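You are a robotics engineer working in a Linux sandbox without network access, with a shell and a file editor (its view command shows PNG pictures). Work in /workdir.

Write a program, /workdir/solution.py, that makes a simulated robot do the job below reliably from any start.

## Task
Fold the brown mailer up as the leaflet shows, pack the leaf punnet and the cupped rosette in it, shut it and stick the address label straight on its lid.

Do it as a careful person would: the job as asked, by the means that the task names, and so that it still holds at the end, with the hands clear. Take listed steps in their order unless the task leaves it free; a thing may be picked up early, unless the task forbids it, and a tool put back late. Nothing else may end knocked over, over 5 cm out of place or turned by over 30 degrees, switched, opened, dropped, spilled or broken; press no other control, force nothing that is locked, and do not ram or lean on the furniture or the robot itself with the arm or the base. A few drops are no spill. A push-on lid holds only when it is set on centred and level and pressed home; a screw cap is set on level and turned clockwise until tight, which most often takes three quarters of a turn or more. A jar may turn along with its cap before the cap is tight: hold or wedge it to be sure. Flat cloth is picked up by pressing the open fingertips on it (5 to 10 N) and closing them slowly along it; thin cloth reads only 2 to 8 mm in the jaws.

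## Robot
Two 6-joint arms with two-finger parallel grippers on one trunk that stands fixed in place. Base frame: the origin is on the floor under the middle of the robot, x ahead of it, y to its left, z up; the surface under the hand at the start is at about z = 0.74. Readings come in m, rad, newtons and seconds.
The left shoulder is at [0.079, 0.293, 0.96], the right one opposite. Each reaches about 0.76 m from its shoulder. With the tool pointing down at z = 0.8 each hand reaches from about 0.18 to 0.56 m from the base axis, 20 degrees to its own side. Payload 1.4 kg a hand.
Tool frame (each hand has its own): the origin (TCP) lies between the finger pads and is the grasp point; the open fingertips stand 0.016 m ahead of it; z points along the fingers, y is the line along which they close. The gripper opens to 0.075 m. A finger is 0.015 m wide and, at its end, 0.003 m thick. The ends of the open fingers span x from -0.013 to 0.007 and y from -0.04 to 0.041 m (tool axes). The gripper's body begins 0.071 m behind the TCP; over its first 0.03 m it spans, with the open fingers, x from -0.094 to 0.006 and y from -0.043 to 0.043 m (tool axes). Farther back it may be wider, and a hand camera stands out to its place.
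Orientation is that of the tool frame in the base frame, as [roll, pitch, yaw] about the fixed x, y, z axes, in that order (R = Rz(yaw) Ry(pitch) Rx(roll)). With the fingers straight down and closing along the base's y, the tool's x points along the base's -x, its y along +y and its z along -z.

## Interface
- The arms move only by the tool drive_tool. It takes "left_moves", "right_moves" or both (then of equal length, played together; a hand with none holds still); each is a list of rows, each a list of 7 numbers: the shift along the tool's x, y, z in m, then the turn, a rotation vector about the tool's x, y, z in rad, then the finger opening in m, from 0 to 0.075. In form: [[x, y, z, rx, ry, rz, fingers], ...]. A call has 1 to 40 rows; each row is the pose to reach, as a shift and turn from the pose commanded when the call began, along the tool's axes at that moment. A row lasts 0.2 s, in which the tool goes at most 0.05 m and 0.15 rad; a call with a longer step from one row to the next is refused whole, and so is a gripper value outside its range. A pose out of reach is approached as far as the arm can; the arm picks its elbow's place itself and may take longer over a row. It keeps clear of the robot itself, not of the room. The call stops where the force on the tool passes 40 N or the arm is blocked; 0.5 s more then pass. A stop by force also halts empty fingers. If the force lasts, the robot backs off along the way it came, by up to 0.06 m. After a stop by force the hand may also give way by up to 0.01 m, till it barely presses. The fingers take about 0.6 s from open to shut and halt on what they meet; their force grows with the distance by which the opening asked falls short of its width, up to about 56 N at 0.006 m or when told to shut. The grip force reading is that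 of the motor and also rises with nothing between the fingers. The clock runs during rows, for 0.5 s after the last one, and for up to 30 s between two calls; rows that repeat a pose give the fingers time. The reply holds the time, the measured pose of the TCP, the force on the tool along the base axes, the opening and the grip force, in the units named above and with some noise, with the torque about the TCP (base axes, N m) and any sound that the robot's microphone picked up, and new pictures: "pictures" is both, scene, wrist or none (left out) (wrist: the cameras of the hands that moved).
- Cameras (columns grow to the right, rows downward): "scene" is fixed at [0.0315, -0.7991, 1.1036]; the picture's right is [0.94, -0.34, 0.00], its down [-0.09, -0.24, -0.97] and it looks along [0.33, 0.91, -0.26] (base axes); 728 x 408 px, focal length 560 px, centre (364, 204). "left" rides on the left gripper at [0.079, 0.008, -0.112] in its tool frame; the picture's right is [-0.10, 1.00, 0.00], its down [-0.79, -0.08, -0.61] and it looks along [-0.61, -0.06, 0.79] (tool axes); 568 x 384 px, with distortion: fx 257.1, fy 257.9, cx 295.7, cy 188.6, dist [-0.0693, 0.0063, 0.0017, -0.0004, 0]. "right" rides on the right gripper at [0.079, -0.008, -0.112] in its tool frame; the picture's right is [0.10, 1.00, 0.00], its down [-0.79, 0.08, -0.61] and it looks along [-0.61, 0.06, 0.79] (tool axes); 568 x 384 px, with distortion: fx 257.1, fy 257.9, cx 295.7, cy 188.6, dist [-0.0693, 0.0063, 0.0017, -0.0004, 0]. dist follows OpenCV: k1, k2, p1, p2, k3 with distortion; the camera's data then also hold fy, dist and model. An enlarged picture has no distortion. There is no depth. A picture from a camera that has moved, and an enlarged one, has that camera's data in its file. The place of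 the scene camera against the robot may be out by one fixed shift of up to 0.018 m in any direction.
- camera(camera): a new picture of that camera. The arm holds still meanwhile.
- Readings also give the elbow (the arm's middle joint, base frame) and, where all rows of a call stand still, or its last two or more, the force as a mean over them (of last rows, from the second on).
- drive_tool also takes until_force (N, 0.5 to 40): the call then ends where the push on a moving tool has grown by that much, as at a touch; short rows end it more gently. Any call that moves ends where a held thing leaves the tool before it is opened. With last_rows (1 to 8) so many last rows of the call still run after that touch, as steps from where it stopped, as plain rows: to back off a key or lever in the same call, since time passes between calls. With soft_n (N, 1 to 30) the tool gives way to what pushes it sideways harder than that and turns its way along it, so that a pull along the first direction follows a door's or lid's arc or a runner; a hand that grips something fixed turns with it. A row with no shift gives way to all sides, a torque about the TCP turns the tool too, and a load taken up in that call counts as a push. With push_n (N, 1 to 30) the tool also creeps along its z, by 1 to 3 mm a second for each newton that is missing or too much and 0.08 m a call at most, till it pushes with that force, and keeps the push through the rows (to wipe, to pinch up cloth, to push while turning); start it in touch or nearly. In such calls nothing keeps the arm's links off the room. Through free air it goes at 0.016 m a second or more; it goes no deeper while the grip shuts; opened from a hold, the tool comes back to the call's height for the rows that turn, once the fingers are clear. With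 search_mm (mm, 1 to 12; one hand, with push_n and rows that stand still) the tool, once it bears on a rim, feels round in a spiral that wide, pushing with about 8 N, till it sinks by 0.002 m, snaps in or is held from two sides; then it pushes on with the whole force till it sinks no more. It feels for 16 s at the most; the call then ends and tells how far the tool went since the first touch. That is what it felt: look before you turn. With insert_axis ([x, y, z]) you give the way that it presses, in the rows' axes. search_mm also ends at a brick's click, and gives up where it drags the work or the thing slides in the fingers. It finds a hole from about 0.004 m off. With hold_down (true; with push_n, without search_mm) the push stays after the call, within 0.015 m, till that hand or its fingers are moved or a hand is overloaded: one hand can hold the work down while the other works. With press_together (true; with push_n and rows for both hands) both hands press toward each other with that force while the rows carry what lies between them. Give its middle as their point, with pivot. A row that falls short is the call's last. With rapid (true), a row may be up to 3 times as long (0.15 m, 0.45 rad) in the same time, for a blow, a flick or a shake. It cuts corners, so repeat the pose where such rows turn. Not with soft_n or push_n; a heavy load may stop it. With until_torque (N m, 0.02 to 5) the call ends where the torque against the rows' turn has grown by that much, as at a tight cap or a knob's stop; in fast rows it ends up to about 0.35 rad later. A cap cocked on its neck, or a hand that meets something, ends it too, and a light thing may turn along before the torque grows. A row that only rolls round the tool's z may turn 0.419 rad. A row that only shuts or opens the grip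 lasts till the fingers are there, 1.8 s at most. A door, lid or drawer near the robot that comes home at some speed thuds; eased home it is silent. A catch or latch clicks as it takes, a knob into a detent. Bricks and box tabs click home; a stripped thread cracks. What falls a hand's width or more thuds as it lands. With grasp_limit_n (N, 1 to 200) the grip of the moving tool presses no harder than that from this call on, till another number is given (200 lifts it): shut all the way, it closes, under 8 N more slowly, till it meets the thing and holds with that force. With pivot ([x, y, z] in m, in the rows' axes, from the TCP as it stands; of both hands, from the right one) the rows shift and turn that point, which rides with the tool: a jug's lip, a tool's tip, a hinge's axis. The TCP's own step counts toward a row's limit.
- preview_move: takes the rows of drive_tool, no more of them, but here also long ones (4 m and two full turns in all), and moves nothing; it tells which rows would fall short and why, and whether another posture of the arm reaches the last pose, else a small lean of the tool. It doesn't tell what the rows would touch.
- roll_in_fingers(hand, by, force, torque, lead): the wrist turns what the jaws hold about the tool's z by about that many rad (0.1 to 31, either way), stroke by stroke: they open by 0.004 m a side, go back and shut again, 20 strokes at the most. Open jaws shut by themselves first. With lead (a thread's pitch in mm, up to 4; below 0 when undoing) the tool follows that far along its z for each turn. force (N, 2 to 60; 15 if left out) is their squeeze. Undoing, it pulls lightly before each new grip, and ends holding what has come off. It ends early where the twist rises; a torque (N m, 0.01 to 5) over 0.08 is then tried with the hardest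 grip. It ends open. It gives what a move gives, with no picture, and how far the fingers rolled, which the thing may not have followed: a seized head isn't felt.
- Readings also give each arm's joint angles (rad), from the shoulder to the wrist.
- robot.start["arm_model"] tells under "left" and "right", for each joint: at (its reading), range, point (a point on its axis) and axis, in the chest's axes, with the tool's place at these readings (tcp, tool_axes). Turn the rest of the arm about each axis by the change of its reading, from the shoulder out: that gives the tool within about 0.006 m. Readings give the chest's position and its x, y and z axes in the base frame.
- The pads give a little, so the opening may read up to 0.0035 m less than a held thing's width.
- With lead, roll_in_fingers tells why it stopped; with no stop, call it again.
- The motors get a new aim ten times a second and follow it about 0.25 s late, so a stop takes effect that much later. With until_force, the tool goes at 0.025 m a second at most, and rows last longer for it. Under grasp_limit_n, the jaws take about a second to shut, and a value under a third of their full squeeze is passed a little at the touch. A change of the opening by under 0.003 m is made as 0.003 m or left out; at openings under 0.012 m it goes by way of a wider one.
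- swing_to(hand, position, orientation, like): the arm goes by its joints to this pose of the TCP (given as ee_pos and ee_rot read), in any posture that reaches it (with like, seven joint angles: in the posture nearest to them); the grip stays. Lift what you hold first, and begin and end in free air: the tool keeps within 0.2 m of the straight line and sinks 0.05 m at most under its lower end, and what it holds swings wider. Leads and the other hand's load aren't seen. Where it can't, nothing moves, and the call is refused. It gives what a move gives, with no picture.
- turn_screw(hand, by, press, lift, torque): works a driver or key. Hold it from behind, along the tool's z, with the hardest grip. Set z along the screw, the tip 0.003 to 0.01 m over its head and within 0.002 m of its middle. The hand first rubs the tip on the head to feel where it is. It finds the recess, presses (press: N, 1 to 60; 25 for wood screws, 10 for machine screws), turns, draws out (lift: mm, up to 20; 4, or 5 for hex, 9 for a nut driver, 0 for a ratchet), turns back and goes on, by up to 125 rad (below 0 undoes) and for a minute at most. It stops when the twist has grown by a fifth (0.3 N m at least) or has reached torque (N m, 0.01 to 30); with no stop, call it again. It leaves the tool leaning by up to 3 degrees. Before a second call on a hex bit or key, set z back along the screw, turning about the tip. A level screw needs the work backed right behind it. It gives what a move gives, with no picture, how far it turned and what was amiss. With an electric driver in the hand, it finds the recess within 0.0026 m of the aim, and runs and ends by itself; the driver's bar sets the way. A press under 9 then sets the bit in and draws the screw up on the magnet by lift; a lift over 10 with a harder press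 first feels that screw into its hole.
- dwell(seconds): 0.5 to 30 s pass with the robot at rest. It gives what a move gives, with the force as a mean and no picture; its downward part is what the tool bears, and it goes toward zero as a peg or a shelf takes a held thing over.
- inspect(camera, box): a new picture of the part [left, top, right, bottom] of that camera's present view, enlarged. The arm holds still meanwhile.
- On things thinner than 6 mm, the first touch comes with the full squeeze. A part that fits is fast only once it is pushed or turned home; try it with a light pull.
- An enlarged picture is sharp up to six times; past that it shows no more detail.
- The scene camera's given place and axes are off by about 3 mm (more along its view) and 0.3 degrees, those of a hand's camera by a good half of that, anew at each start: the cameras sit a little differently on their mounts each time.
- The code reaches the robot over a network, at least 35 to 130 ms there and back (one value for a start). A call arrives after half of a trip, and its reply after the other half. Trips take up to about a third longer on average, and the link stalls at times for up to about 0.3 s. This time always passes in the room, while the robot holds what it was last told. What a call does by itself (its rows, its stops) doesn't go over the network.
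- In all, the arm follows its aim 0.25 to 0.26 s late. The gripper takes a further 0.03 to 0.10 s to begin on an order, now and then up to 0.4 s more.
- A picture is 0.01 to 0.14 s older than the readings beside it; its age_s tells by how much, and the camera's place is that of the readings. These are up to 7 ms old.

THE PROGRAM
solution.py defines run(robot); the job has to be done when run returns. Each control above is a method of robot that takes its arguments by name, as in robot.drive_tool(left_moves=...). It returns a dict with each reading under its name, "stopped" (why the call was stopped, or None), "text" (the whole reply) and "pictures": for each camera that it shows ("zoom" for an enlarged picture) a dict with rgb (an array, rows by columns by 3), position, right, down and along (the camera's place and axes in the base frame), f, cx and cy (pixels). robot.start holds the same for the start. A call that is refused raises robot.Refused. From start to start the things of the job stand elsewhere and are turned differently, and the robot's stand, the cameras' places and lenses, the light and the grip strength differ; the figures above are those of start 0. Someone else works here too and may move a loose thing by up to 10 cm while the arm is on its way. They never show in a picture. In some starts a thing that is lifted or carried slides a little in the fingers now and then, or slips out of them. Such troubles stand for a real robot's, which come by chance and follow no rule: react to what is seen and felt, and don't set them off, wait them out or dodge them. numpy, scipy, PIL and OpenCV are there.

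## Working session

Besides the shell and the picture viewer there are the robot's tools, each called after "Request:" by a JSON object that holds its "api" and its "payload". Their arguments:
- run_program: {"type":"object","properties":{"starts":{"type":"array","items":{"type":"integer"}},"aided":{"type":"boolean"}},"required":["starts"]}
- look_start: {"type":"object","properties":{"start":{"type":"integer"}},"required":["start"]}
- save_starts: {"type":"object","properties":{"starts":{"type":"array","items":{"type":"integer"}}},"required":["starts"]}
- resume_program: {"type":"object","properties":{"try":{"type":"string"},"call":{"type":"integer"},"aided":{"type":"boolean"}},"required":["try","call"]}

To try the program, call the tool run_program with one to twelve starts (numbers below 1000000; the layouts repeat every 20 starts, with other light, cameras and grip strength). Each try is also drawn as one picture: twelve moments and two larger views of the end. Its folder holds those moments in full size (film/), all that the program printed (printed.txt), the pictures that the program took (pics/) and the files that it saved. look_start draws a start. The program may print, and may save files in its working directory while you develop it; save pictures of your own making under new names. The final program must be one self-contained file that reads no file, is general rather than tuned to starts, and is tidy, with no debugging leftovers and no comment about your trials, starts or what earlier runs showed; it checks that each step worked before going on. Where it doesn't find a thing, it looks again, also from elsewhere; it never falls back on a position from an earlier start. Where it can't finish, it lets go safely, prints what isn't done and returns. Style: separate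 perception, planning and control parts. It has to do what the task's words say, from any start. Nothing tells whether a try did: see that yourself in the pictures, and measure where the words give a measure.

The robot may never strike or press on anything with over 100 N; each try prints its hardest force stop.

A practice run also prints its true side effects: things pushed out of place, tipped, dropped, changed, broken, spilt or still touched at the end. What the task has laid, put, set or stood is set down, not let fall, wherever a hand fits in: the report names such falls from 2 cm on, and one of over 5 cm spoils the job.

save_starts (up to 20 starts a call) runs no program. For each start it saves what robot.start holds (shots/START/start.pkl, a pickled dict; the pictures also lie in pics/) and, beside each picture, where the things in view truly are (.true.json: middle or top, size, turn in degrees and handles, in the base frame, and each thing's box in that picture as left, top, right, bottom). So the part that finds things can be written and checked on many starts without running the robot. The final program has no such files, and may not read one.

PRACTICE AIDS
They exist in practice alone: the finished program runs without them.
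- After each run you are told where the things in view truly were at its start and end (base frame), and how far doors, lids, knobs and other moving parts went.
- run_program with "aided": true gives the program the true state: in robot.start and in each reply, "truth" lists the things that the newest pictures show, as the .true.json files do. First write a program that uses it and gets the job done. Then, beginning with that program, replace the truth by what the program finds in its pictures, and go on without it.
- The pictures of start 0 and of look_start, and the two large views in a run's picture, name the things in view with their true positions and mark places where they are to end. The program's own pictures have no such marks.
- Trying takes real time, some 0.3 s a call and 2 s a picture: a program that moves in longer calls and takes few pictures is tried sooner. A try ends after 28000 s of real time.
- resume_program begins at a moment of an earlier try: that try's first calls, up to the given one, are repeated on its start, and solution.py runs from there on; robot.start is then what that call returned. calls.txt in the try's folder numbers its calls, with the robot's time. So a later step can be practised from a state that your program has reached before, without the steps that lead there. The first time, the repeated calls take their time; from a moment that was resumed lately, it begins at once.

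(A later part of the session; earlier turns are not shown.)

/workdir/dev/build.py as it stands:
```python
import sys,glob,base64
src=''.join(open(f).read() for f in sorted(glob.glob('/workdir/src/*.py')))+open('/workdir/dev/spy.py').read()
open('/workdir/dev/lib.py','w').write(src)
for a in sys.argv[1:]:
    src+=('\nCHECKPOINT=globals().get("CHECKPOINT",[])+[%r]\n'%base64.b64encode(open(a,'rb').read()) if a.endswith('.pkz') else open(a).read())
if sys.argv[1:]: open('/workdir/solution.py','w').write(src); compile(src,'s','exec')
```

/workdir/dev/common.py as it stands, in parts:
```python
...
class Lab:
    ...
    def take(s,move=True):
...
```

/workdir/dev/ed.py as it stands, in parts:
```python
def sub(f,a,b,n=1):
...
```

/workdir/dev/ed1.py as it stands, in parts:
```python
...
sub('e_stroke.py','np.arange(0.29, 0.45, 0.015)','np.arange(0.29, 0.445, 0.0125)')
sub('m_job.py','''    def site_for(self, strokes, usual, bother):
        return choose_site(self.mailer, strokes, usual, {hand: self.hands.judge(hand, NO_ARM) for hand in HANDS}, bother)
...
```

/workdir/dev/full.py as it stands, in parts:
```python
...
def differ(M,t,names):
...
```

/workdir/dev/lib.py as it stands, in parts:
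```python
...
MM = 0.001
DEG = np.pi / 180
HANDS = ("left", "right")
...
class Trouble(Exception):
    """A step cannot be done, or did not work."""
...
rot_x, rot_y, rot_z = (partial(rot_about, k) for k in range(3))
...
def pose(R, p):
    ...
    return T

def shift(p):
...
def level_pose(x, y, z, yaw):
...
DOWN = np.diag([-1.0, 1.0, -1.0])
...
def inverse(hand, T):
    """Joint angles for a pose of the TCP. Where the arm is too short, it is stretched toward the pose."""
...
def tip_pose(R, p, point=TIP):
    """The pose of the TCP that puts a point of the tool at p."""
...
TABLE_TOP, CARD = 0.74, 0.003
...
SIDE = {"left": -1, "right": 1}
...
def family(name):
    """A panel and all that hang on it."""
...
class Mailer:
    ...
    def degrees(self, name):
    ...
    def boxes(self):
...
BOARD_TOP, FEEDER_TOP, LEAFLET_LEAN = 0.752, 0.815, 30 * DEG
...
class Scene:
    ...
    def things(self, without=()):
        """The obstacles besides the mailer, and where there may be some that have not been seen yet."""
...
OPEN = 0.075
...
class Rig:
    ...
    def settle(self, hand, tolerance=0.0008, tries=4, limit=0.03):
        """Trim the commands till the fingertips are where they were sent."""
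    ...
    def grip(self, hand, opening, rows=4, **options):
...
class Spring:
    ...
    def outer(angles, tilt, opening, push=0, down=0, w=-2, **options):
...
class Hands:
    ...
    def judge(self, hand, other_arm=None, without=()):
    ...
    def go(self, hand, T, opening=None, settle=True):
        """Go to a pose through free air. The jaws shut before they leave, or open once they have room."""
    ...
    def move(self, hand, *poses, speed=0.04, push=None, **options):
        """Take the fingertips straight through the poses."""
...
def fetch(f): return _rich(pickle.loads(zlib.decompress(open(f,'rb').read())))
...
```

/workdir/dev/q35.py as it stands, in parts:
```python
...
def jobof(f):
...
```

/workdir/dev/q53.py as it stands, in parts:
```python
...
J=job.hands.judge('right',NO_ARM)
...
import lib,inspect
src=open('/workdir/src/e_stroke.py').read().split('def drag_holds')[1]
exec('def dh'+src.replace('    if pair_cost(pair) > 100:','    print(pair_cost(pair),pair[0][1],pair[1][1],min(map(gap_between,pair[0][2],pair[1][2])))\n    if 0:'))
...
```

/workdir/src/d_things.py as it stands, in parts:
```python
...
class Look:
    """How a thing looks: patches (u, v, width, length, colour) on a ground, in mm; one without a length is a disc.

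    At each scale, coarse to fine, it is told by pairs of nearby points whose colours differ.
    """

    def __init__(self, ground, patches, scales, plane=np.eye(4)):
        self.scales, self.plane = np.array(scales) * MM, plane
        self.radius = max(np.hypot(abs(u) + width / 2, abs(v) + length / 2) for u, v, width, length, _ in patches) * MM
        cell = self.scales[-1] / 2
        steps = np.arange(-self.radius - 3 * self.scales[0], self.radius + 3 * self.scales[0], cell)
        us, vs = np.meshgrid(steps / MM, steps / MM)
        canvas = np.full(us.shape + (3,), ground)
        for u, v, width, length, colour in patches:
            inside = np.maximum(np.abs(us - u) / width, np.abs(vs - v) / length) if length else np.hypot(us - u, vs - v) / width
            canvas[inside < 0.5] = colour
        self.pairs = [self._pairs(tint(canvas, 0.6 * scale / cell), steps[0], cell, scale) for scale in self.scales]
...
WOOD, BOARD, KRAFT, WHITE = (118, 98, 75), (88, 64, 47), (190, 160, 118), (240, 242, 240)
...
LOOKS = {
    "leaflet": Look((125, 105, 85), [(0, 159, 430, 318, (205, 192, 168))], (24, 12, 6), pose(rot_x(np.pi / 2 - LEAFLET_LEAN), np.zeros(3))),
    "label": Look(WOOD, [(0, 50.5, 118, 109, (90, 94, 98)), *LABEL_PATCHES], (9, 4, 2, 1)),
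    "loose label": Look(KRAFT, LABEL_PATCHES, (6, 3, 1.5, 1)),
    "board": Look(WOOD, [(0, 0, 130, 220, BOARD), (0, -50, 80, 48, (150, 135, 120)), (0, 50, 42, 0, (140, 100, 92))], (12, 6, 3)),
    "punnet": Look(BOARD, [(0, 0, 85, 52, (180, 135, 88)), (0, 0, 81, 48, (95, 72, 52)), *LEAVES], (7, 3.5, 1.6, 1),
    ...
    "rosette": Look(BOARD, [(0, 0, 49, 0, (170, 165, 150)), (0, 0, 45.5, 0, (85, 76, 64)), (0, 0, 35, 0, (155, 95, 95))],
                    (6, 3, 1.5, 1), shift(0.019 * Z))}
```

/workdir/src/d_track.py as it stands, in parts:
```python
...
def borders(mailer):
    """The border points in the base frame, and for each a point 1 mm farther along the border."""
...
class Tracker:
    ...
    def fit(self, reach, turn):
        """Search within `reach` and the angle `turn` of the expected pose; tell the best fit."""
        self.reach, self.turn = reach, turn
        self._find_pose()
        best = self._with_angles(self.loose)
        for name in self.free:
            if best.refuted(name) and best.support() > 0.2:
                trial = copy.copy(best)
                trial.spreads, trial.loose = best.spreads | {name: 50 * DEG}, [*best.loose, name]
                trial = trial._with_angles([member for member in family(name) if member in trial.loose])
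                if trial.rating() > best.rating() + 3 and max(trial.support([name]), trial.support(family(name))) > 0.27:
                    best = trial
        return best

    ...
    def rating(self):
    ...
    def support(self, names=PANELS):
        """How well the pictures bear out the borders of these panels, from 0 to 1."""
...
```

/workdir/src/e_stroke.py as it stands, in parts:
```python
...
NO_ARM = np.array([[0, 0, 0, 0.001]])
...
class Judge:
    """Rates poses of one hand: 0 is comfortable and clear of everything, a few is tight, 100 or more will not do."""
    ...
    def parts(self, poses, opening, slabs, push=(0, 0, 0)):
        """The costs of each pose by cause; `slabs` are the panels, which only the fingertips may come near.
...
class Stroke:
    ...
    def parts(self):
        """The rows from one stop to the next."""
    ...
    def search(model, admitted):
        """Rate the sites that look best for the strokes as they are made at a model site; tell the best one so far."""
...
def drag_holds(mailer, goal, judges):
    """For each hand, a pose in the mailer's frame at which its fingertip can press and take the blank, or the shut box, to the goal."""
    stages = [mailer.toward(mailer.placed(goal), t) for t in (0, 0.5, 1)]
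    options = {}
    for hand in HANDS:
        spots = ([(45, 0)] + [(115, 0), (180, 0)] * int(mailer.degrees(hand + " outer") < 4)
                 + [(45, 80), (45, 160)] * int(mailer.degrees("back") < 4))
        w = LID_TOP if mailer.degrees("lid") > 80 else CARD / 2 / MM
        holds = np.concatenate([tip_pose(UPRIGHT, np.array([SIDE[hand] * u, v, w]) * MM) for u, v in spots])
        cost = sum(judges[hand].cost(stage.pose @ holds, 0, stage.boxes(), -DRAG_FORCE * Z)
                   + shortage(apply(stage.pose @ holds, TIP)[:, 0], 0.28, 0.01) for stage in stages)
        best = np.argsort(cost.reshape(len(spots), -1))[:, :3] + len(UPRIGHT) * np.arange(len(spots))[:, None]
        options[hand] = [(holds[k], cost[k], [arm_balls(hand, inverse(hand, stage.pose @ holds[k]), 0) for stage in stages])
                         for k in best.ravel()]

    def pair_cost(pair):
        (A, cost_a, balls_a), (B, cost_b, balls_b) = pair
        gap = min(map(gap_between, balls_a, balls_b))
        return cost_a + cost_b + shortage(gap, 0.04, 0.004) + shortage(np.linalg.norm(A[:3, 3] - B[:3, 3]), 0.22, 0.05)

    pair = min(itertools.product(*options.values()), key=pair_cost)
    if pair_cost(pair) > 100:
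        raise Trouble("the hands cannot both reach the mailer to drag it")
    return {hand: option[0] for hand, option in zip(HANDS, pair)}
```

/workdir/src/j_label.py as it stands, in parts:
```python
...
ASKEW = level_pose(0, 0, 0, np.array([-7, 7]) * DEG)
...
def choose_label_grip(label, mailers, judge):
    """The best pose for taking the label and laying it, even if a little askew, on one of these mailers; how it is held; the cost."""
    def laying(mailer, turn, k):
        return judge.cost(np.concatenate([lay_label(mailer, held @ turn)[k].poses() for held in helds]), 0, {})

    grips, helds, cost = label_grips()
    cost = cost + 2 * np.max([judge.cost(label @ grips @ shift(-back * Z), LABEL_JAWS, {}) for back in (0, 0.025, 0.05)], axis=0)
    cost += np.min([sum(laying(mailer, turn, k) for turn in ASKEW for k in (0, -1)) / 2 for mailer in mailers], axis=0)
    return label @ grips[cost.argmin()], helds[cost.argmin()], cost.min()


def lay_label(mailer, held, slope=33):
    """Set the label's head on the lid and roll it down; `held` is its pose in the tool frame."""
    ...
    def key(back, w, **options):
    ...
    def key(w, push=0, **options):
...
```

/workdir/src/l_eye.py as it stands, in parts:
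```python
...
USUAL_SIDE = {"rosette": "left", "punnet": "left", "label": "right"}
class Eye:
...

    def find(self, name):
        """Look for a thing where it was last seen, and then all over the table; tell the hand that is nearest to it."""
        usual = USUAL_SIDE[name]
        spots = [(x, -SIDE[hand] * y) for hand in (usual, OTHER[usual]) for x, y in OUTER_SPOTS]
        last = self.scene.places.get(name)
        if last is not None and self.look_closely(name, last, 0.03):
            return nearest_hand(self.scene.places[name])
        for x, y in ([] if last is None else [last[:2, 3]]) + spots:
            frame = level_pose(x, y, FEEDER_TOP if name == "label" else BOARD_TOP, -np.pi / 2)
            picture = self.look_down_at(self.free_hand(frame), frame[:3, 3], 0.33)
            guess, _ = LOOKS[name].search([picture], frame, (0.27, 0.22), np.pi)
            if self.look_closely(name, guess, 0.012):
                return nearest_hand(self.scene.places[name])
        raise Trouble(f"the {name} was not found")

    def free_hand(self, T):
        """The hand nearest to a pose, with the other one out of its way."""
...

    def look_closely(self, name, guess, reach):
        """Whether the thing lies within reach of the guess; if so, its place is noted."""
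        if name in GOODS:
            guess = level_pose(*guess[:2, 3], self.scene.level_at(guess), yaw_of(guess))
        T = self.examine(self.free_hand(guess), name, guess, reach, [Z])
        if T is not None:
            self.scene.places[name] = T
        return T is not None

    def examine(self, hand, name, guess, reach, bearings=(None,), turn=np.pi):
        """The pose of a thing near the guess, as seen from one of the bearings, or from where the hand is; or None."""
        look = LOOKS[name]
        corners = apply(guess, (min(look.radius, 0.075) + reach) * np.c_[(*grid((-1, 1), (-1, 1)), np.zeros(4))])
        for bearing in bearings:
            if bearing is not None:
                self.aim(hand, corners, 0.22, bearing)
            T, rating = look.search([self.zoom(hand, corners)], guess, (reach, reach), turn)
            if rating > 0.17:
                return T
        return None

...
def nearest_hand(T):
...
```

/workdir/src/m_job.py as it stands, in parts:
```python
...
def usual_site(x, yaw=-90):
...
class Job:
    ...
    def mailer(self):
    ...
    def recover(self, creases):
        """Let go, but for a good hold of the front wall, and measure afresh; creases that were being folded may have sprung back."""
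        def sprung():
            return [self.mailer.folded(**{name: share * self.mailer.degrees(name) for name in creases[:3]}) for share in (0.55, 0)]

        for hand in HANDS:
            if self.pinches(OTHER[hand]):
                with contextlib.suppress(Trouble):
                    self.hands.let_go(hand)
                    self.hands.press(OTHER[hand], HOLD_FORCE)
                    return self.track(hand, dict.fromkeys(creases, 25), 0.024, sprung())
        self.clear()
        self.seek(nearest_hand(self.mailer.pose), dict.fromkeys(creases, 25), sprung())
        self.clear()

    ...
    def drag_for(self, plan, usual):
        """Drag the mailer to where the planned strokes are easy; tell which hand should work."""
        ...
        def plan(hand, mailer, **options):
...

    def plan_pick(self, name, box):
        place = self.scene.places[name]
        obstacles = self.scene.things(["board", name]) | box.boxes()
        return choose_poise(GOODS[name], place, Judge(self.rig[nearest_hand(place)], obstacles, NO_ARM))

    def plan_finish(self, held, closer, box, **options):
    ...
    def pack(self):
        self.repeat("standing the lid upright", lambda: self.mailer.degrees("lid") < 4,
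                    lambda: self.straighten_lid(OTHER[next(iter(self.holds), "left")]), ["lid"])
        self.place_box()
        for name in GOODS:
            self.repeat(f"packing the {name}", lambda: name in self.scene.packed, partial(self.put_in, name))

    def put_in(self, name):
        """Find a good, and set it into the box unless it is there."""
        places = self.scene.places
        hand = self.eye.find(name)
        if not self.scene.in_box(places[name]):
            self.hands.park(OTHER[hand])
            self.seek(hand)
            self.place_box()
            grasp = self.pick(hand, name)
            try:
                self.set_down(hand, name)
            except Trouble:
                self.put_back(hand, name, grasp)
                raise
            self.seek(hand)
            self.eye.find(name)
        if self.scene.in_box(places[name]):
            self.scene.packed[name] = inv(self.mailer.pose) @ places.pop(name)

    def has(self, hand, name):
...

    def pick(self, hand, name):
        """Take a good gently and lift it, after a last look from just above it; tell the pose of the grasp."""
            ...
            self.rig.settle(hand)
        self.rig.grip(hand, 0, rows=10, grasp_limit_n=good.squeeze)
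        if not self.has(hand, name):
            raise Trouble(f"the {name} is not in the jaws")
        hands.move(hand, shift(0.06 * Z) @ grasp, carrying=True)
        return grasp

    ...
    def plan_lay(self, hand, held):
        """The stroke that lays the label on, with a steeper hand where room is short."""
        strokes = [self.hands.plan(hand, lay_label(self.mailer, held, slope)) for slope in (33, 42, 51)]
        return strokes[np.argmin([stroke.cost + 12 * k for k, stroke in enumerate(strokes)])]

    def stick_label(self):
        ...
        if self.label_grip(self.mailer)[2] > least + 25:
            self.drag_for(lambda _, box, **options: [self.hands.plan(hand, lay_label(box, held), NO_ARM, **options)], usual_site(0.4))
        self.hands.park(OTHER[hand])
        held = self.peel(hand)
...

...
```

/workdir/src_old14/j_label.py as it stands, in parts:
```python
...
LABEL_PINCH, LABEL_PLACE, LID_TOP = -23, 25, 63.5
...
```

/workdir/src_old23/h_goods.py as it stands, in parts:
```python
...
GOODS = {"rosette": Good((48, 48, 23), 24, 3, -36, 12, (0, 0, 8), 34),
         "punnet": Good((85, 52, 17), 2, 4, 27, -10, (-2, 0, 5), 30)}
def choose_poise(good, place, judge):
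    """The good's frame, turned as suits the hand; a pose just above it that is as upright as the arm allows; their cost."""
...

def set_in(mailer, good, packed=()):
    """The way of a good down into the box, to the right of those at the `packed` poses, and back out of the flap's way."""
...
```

```bash
cd /workdir/dev; python3 - <<'EOF'
from ed import sub
sub('d_track.py','''                if trial.rating() > best.rating() + 3 and max(trial.support([name]), trial.support(family(name))) > 0.27:
''','''                if (trial.rating() > best.rating() + 3 and max(trial.support([name]), trial.support(family(name))) > 0.27
                        and borders(trial.mailer)[0, :, 2].min() > TABLE_TOP - 0.01):
''')
sub('d_things.py','''    At each scale, coarse to fine, it is told by pairs of nearby points whose colours differ.
    """

    def __init__(self, ground, patches, scales, plane=np.eye(4)):
        self.scales, self.plane = np.array(scales) * MM, plane
''','''    At each scale, coarse to fine, it is told by pairs of nearby points whose colours differ. It counts as seen
    from the rating `least` on.
    """

    def __init__(self, ground, patches, scales, plane=np.eye(4), least=0.17):
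        self.scales, self.plane, self.least = np.array(scales) * MM, plane, least
''')
sub('d_things.py','''                    (6, 3, 1.5, 1), shift(0.019 * Z))}''','''                    (6, 3, 1.5, 1), shift(0.019 * Z)),
    "upturned punnet": Look(WOOD, [(0, 0, 85, 52, (195, 150, 100))], (7, 3.5, 1.6), shift(0.017 * Z), 0.4),
    "upturned rosette": Look(WOOD, [(0, 0, 43, 0, WHITE)], (6, 3, 1.5), shift(0.023 * Z), 0.4)}''')
sub('l_eye.py','''    def find(self, name):
        """Look for a thing where it was last seen, and then all over the table; tell the hand that is nearest to it."""
        usual = USUAL_SIDE[name]
''','''    def find(self, name, look=None):
        """Look for a thing where it was last seen, and then all over the table; tell the hand that is nearest to it."""
        usual, look = USUAL_SIDE[name], look or name
''')
sub('l_eye.py','self.look_closely(name, last, 0.03)','self.look_closely(name, look, last, 0.03)')
sub('l_eye.py','LOOKS[name].search([picture], frame, (0.27, 0.22), np.pi)','LOOKS[look].search([picture], frame, (0.27, 0.22), np.pi)')
sub('l_eye.py','self.look_closely(name, guess, 0.012)','self.look_closely(name, look, guess, 0.012)')
sub('l_eye.py','def look_closely(self, name, guess, reach):','def look_closely(self, name, look, guess, reach):')
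sub('l_eye.py','self.examine(self.free_hand(guess), name, guess, reach, [Z])','self.examine(self.free_hand(guess), look, guess, reach, [Z])')
sub('l_eye.py','if rating > 0.17:','if rating > look.least:')
sub('h_goods.py','''def set_in(''','''def quarter_turns(good, place, judge):
    """Two ways of the TCP that each turn an upturned good by a quarter about the jaws' line: onto its side, then upright."""
    low, high, free = np.array([good.size[2], good.size[0], np.hypot(*good.size[::2]) + 0.025]) / 2
    heights = np.array([low, free, free, high, high, free, free, low])
    leans = np.add.outer(np.arange(-60, -34, 5), [0, 0, 90, 90] * 2).ravel() * DEG
    turned = (pose(rot_y(leans), np.zeros(3)) @ tip_pose(DOWN, -4 * MM * Z)).reshape(-1, 8, 4, 4)
    ways = ((place @ good.turns)[:, None, None] @ shift(np.outer(heights, Z)) @ turned).reshape(-1, 8, 4, 4)
    cost = judge.cost(ways.reshape(-1, 4, 4), OPEN, {}).reshape(-1, 8).max(1)
    if cost.min() > 100:
        raise Trouble("there is no room to turn it over")
    return ways[cost.argmin()].reshape(2, 4, 4, 4)


def set_in(''')
sub('m_job.py','''    def plan_pick(self, name, box):
        place = self.scene.places[name]
        obstacles = self.scene.things(["board", name]) | box.boxes()
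        return choose_poise(GOODS[name], place, Judge(self.rig[nearest_hand(place)], obstacles, NO_ARM))
''','''    def plan_pick(self, name, box, planner=choose_poise):
        place = self.scene.places[name]
        obstacles = self.scene.things([name] + ["board"] * int(place[2, 3] > BOARD_TOP - MM)) | box.boxes()
        return planner(GOODS[name], place, Judge(self.rig[nearest_hand(place)], obstacles, NO_ARM))
''')
sub('m_job.py','''lambda: name in self.scene.packed, partial(self.put_in, name))''','''lambda: name in self.scene.packed, partial(self.put_in, name), tries=8)''')
sub('m_job.py','''        """Find a good, and set it into the box unless it is there."""
        places = self.scene.places
        hand = self.eye.find(name)
''','''        """Find a good, and set it into the box unless it is there. One that is not found may have fallen on its head."""
        places = self.scene.places
        try:
            hand = self.eye.find(name)
        except Trouble:
            return self.turn_over(self.eye.find(name, "upturned " + name), name)
''')
sub('m_job.py','''    def pick(self, hand, name):''','''    def take(self, hand, name):
        self.rig.grip(hand, 0, rows=10, grasp_limit_n=GOODS[name].squeeze)
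        if not self.has(hand, name):
            raise Trouble(f"the {name} is not in the jaws")

    def turn_over(self, hand, name):
        hands, ways = self.hands, self.plan_pick(name, self.mailer, quarter_turns)
        hands.go(hand, shift(0.05 * Z) @ ways[0, 0], OPEN)
        for start, *raised, end in ways:
            hands.move(hand, start, speed=0.08)
            self.rig.settle(hand)
            self.take(hand, name)
            hands.move(hand, *raised, speed=0.06, carrying=True)
            self.rig.settle(hand)
            hands.move(hand, end, speed=0.02, carrying=True)
            self.rig.grip(hand, OPEN)
        hands.move(hand, shift(0.06 * Z) @ end)

    def pick(self, hand, name):''')
sub('m_job.py','''        self.rig.grip(hand, 0, rows=10, grasp_limit_n=good.squeeze)
        if not self.has(hand, name):
            raise Trouble(f"the {name} is not in the jaws")
''','''        self.take(hand, name)
''')
# label
sub('j_label.py','''    def laying(mailer, turn, k):
        return judge.cost(np.concatenate([lay_label(mailer, held @ turn)[k].poses() for held in helds]), 0, {})
''','''    def laying(mailer, slope):
        poses = np.concatenate([key.poses() for held in helds for turn in ASKEW for key in lay_label(mailer, held @ turn, slope)[::4]])
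        return judge.cost(poses, 0, {}).reshape(len(helds), -1).sum(1) / 2 + SLOPE_COSTS[slope]
''')
sub('j_label.py','''np.min([sum(laying(mailer, turn, k) for turn in ASKEW for k in (0, -1)) / 2 for mailer in mailers], axis=0)''','''np.min([laying(mailer, slope) for mailer in mailers for slope in SLOPE_COSTS], axis=0)''')
sub('j_label.py','ASKEW = ','SLOPE_COSTS = {33: 0, 42: 12, 51: 24}\nASKEW = ')
sub('m_job.py','''        strokes = [self.hands.plan(hand, lay_label(self.mailer, held, slope)) for slope in (33, 42, 51)]
        return strokes[np.argmin([stroke.cost + 12 * k for k, stroke in enumerate(strokes)])]
''','''        strokes = {self.hands.plan(hand, lay_label(self.mailer, held, slope)): cost for slope, cost in SLOPE_COSTS.items()}
        return min(strokes, key=lambda stroke: stroke.cost + strokes[stroke])
''')
sub('m_job.py','''            self.drag_for(lambda _, box, **options: [self.hands.plan(hand, lay_label(box, held), NO_ARM, **options)], usual_site(0.4))
''','''            with contextlib.suppress(Trouble):
                self.drag_for(lambda _, box, **options: [self.hands.plan(hand, lay_label(box, held), NO_ARM, **options)], usual_site(0.4))
''')
sub('e_stroke.py','''    options = {}
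    for hand in HANDS:
        spots''','''    options, shut = {}, mailer.degrees("lid") > 80
    for hand in HANDS:
        spots''')
sub('e_stroke.py','''        w = LID_TOP if mailer.degrees("lid") > 80 else CARD / 2 / MM
''','''        w = LID_TOP if shut else CARD / 2 / MM
''')
sub('e_stroke.py','''        best = np.argsort(cost.reshape(len(spots), -1))''','''        cost += 3 * shut * (1 + SIDE[hand] * holds[:, 0, 2])
        best = np.argsort(cost.reshape(len(spots), -1))''')
EOF
python3 build.py; python3 q53.py; cat > q56.py <<'EOF'
exec(open('/workdir/dev/q35.py').read().split("if __name__=='__main__':\n  for")[0])
for f in sorted(glob.glob('/workdir/runs/126_start78/lk_0[45]*.pkz'))[:27]:
    n,pics,frame,reach,turn,t,O=fetch(f)
    for p in pics: p.depth=p.depth.astype(np.float32)
    out=[]
    for L in ('upturned rosette','upturned punnet'):
        T,r=LOOKS[L].search(pics,frame,reach,turn); out.append('%.2f (%.0f %.0f)'%(r,*T[:2,3]*1000))
    print(f[-8:-4],reach[0],out)
job=jobof('/workdir/runs/126_start78/ck_0494.pkz'); J=job.hands.judge('left',NO_ARM,['rosette'])
for x,y,z in((375,299,740),(360,441,752),(450,200,740),(300,200,740),(520,300,740),(300,330,740)):
    job.scene.places['rosette']=level_pose(x*MM,y*MM,z*MM,0)
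    print(x,y,'pick %.1f'%job.plan_pick('rosette',job.mailer)[2])
    try:
        W=job.plan_pick('rosette',job.mailer,quarter_turns).reshape(-1,4,4); print('   ',(np.arccos(-W[[0,3],2,2])/DEG).round(),inverse('left',W[[0,3]]).round(2).tolist(),{k:round(float(v.max()),1) for k,v in J.parts(W,OPEN,{}).items() if v.max()>0.3})
    except Trouble as e: print(e)
EOF
python3 q56.py; sed -n 1,20p ../src/l_eye.py
```

```text
9.95503763559281 23.17702637320199
33 663.9274639158156 [{'joints': 0.9, 'right shoulder': 107.5}, {'joints': 1.6, 'plinth': 104.8, 'right shoulder': 115.6}]
42 4.1241449287226555 [{}, {'joints': 0.6, 'right shoulder': 0.6}]
51 3.998615803793216 [{'joints': 0.5}, {'joints': 0.8}]
33 689.8990908033205 [{'joints': 0.7, 'right shoulder': 112.1}, {'joints': 1.5, 'plinth': 106.0, 'right shoulder': 121.6}]
42 9.074466562208087 [{'joints': 0.8}, {'joints': 1.1, 'right shoulder': 2.0}]
51 6.771374259869079 [{'joints': 1.0}, {'joints': 1.5}]
[390. -20.] -75.0 1.2899639243676844
8.350008498153297 1.7948108889685468 1.5634575782817677 0.05096024611010815


# ======================================================================
# Perception: where to look, and keeping the scene up to date
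# ======================================================================

VIEW_WAYS = orientation_grid(40, 16, 52 * DEG)
OUTER_SPOTS = [(0.42, 0.32), (0.33, 0.25), (0.5, 0.2), (0.35, 0.45), (0.4, 0.0)]
TRACKING_BEARINGS = [(0.35, -0.25, 1), (1, -0.3, 1), (0, -0.8, 1), (-0.2, 0.2, 1)]
USUAL_SIDE = {"rosette": "left", "punnet": "left", "label": "right"}


class Eye:
    def __init__(self, hands):
        self.hands, self.rig, self.scene = hands, hands.rig, hands.scene
        self.sightings, self.blanks = [], []

    def viewpoints(self, hand, target, distances, above_centre=0.36):
        """Poses of a hand whose camera looks at the target past the fingers, and what each costs."""
        sight = unit([0, -above_centre, 1])Traceback (most recent call last):
  File "/workdir/dev/q56.py", line 7, in <module>
    T,r=LOOKS[L].search(pics,frame,reach,turn); out.append('%.2f (%.0f %.0f)'%(r,*T[:2,3]*1000))
        ~~~~~~~~~~~~~~~^^^^^^^^^^^^^^^^^^^^^^^
  File "<string>", line 43, in search
KeyError: 'robot'
```

```bash
cd /workdir/dev; sed -i 's/LOOKS\[L\].search(pics/_search(LOOKS[L],pics/' q56.py; python3 q56.py
```

```text
0447 0.03 ['0.13 (313 451)', '0.03 (354 470)']
0452 0.012 ['0.04 (332 430)', '0.03 (335 431)']
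0465 0.03 ['0.16 (355 439)', '0.17 (284 457)']
0474 0.012 ['0.21 (360 438)', '0.06 (383 430)']
0496 0.03 ['0.02 (351 415)', '0.05 (329 425)']
0498 0.27 ['0.32 (369 310)', '0.22 (285 282)']
0500 0.012 ['0.57 (370 298)', '0.11 (353 311)']
0502 0.27 ['0.52 (375 298)', '0.16 (485 136)']
0504 0.012 ['0.09 (405 413)', '0.48 (406 406)']
0506 0.27 ['0.41 (367 293)', '0.12 (382 53)']
0509 0.012 ['0.06 (363 -45)', '0.18 (346 -15)']
0512 0.27 ['0.35 (373 292)', '0.17 (367 68)']
0514 0.012 ['0.07 (405 392)', '0.22 (406 372)']
0516 0.27 ['0.36 (370 304)', '0.22 (200 328)']
0518 0.012 ['0.22 (418 421)', '0.13 (379 387)']
0520 0.27 ['0.35 (371 286)', '0.28 (437 -232)']
0524 0.012 ['0.06 (552 86)', '0.12 (557 88)']
0526 0.27 ['0.18 (253 -258)', '0.14 (287 -242)']
0529 0.012 ['0.20 (595 -149)', '0.02 (589 -178)']
0531 0.27 ['0.22 (267 -269)', '0.37 (344 -43)']
0533 0.012 ['0.21 (284 -237)', '0.21 (291 -243)']
0535 0.27 ['0.20 (590 -151)', '0.11 (374 -62)']
0537 0.012 ['0.16 (610 4)', '0.01 (584 -12)']
0539 0.27 ['0.06 (361 -291)', '0.15 (188 -297)']
0541 0.012 ['0.16 (285 -214)', '0.07 (287 -224)']
0543 0.27 ['0.28 (370 273)', '0.29 (438 -232)']
0545 0.012 ['0.06 (478 -161)', '0.03 (490 -158)']
375 299 pick 0.2
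    [50. 40.] [[0.34, 0.48, 2.41, 0.04, 2.42, 1.3], [-0.32, 1.05, 1.42, 1.23, 1.13, 0.6]] {'table': 4.7, 'punnet': 1.0, 'board': 3.5}
360 441 pick 0.2
there is no room to turn it over
450 200 pick 0.3
there is no room to turn it over
300 200 pick 0.2
    [45. 45.] [[-0.76, 0.5, 2.31, 0.56, 0.81, -1.9], [0.11, 0.85, 1.94, 0.88, 2.18, -0.77]] {'joints': 2.4, 'table': 29.9}
520 300 pick 1.0
    [50. 40.] [[0.23, 1.14, 1.07, 1.2, 2.41, 1.92], [-0.31, 1.24, 0.98, 1.17, 0.91, 1.17]] {'joints': 1.0, 'stretch': 2.2, 'table': 4.7}
300 330 pick 0.2
    [50. 40.] [[0.59, 0.41, 2.55, 0.27, 2.44, 1.67], [-0.3, 0.83, 1.9, 0.96, 1.12, 0.62]] {'table': 4.7, 'board': 1.0}
```

```bash
cd /workdir/dev; python3 - <<'EOF'
from lib import *
for c in (500,562):
    n,pics,frame,reach,turn,t,O=fetch('/workdir/runs/126_start78/lk_%04d.pkz'%c)
    for p in pics: p.depth=p.depth.astype(np.float32)
    for d in (37,38,39,40,41,43):
        T,r=Look(WOOD,[(0,0,d,0,WHITE)],(6,3,1.5),shift(0.023*Z)).search(pics,frame,reach,0.1); print(c,d,round(r,2),(T[:3,3]*1000).round(1))
EOF
cat r2.py; cat build.py; grep -n "def restore" -A14 *.py | head -30
```

```text
500 37 0.32 [371.9 295.1 740. ]
500 38 0.36 [370.5 297.4 740. ]
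500 39 0.46 [370.6 297.5 740. ]
500 40 0.56 [370.4 297.7 740. ]
500 41 0.6 [370.2 297.5 740. ]
500 43 0.56 [370.  297.5 740. ]
562 37 0.32 [372.5 295.7 740. ]
562 38 0.37 [370.6 297.5 740. ]
562 39 0.46 [370.7 297.7 740. ]
562 40 0.56 [370.7 297.8 740. ]
562 41 0.6 [370.3 297.7 740. ]
562 43 0.56 [370.1 297.6 740. ]
USE_TRUTH=False; WATCH=1
class Enough(Exception): pass
def run(robot):
    job=begin(robot)
    try:
        for _ in range(4):
            if 'left' in job.latched: break
            (job.roll if curled(job.mailer,'left') else job.curl)('left')
    except Trouble as e: say('TROUBLE',e)
    save(job,'end')
import sys,glob,base64
src=''.join(open(f).read() for f in sorted(glob.glob('/workdir/src/*.py')))+open('/workdir/dev/spy.py').read()
open('/workdir/dev/lib.py','w').write(src)
for a in sys.argv[1:]:
    src+=('\nCHECKPOINT=globals().get("CHECKPOINT",[])+[%r]\n'%base64.b64encode(open(a,'rb').read()) if a.endswith('.pkz') else open(a).read())
if sys.argv[1:]: open('/workdir/solution.py','w').write(src); compile(src,'s','exec')
lib.py:3280:def restore(robot):
lib.py-3281-    calls,o=min((_rich(pickle.loads(zlib.decompress(base64.b64decode(c)))) for c in CHECKPOINT),key=lambda c:sum(np.abs(c[1][0][h].joints-inverse(h,read_pose(robot.start,h))).sum() for h in HANDS))
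lib.py-3282-    robot=Spy(robot,calls); rig=o[0]; rig.robot=robot; rig.reply=robot.start
lib.py-3283-    for a in rig.arms.values():
lib.py-3284-        for k,v in dict(push=np.zeros(3),habits=np.zeros(13),habit_slopes=np.zeros((6,13)),lessons=[]).items(): a.__dict__.setdefault(k,v)
lib.py-3285-    return (robot,)+tuple(o)
lib.py-3286-
lib.py-3287-SHORT={'front wall':'F','back wall':'B','lid':'L','tuck flap':'T'}
lib.py-3288-LONG={'front wall':'front','back wall':'back','lid':'lid','tuck flap':'tuck'}
lib.py-3289-CENTRE={'base':(0,0),'front':(0,-80.2),'back':(0,80.7),'lid':(0,159),'tuck':(0,234.4)}
lib.py-3290-for _s in('left','right'):
lib.py-3291-    for _n,_k,_l,_c in(('outer wall','o','outer',(115,0)),('wall top','t','top',(149.7,0)),('inner wall','i','inner',(184,0)),('front ear','fe','front ear',(101.5,-79)),('back ear','be','back ear',(101.5,79)),('lid wing','w','wing',(95.2,159))):
lib.py-3292-        SHORT[_s+' '+_n]=_s[0]+_k; LONG[_s+' '+_n]=_s+' '+_l; CENTRE[_s+' '+_l]=(_c[0]*SIDE[_s],_c[1])
lib.py-3293-def true_mailer(T,M):
lib.py-3294-    M=M.folded(**{LONG[n]:t['now'] for n,t in T.items() if n in LONG}); seen={LONG[n]:t for n,t in T.items() if n in LONG}
--
lib_old.py:3234:def restore(robot):
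lib_old.py-3235-    calls,o=min((_rich(pickle.loads(zlib.decompress(base64.b64decode(c)))) for c in CHECKPOINT),key=lambda c:sum(np.abs(c[1][0][h].joints-inverse(h,read_pose(robot.start,h))).sum() for h in HANDS))
lib_old.py-3236-    robot=Spy(robot,calls); rig=o[0]; rig.robot=robot; rig.reply=robot.start
lib_old.py-3237-    for a in rig.arms.values():
lib_old.py-3238-        for k,v in dict(push=np.zeros(3),habits=np.zeros(13),habit_slopes=np.zeros((6,13)),lessons=[]).items(): a.__dict__.setdefault(k,v)
lib_old.py-3239-    return (robot,)+tuple(o)
lib_old.py-3240-
lib_old.py-3241-SHORT={'front wall':'F','back wall':'B','lid':'L','tuck flap':'T'}
lib_old.py-3242-LONG={'front wall':'front','back wall':'back','lid':'lid','tuck flap':'tuck'}
lib_old.py-3243-CENTRE={'base':(0,0),'front':(0,-80.2),'back':(0,80.7),'lid':(0,159),'tuck':(0,234.4)}
lib_old.py-3244-for _s in('left','right'):
lib_old.py-3245-    for _n,_k,_l,_c in(('outer wall','o','outer',(115,0)),('wall top','t','top',(149.7,0)),('inner wall','i','inner',(184,0)),('front ear','fe','front ear',(101.5,-79)),('back ear','be','back ear',(101.5,79)),('lid wing','w','wing',(95.2,159))):
lib_old.py-3246-        SHORT[_s+' '+_n]=_s[0]+_k; LONG[_s+' '+_n]=_s+' '+_l; CENTRE[_s+' '+_l]=(_c[0]*SIDE[_s],_c[1])
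lib_old.py-3247-def true_mailer(T,M):
```

```bash
cd /workdir; wc -l src/*.py; grep -n "upturned" src/*.py | head -30; cat dev/r2.py; cat dev/r0.py; cat dev/dry.sh
```

```text
   185 src/a_geom.py
   120 src/b_body.py
    97 src/b_box.py
    44 src/b_scene.py
    90 src/c_cam.py
   197 src/d_flat.py
    98 src/d_things.py
   209 src/d_track.py
    65 src/e_plan.py
   290 src/e_stroke.py
   258 src/f_ctl.py
   270 src/g_folds.py
    54 src/h_goods.py
   154 src/i_lid.py
    56 src/j_label.py
   186 src/k_hands.py
   203 src/l_eye.py
   670 src/m_job.py
  3246 total
src/d_things.py:97:    "upturned punnet": Look(WOOD, [(0, 0, 85, 52, (195, 150, 100))], (7, 3.5, 1.6), shift(0.017 * Z), 0.4),
src/d_things.py:98:    "upturned rosette": Look(WOOD, [(0, 0, 43, 0, WHITE)], (6, 3, 1.5), shift(0.023 * Z), 0.4)}
src/h_goods.py:36:    """Two ways of the TCP that each turn an upturned good by a quarter about the jaws' line: onto its side, then upright."""
src/m_job.py:402:            return self.turn_over(self.eye.find(name, "upturned " + name), name)
USE_TRUTH=False; WATCH=1
class Enough(Exception): pass
def run(robot):
    job=begin(robot)
    try:
        for _ in range(4):
            if 'left' in job.latched: break
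            (job.roll if curled(job.mailer,'left') else job.curl)('left')
    except Trouble as e: say('TROUBLE',e)
    save(job,'end')
USE_TRUTH=False; WATCH=0
#!/bin/bash
# dry runs: prints only the bad lines
cd /workdir/dev
printf '%s\n' "$@" | xargs -P2 -I{} sh -c 'OMP_NUM_THREADS=1 OPENBLAS_NUM_THREADS=1 python3 fake.py {} > /tmp/fake{}.txt 2>&1'
for n in "$@"; do echo "== $n: $(grep -E '^done|^FAILED' /tmp/fake$n.txt) $(tail -1 /tmp/fake$n.txt)"; grep -E "TROUBLE|cost ([3-9][0-9]|[0-9]{3,})\." /tmp/fake$n.txt | cut -c1-150 | head -5; done
```

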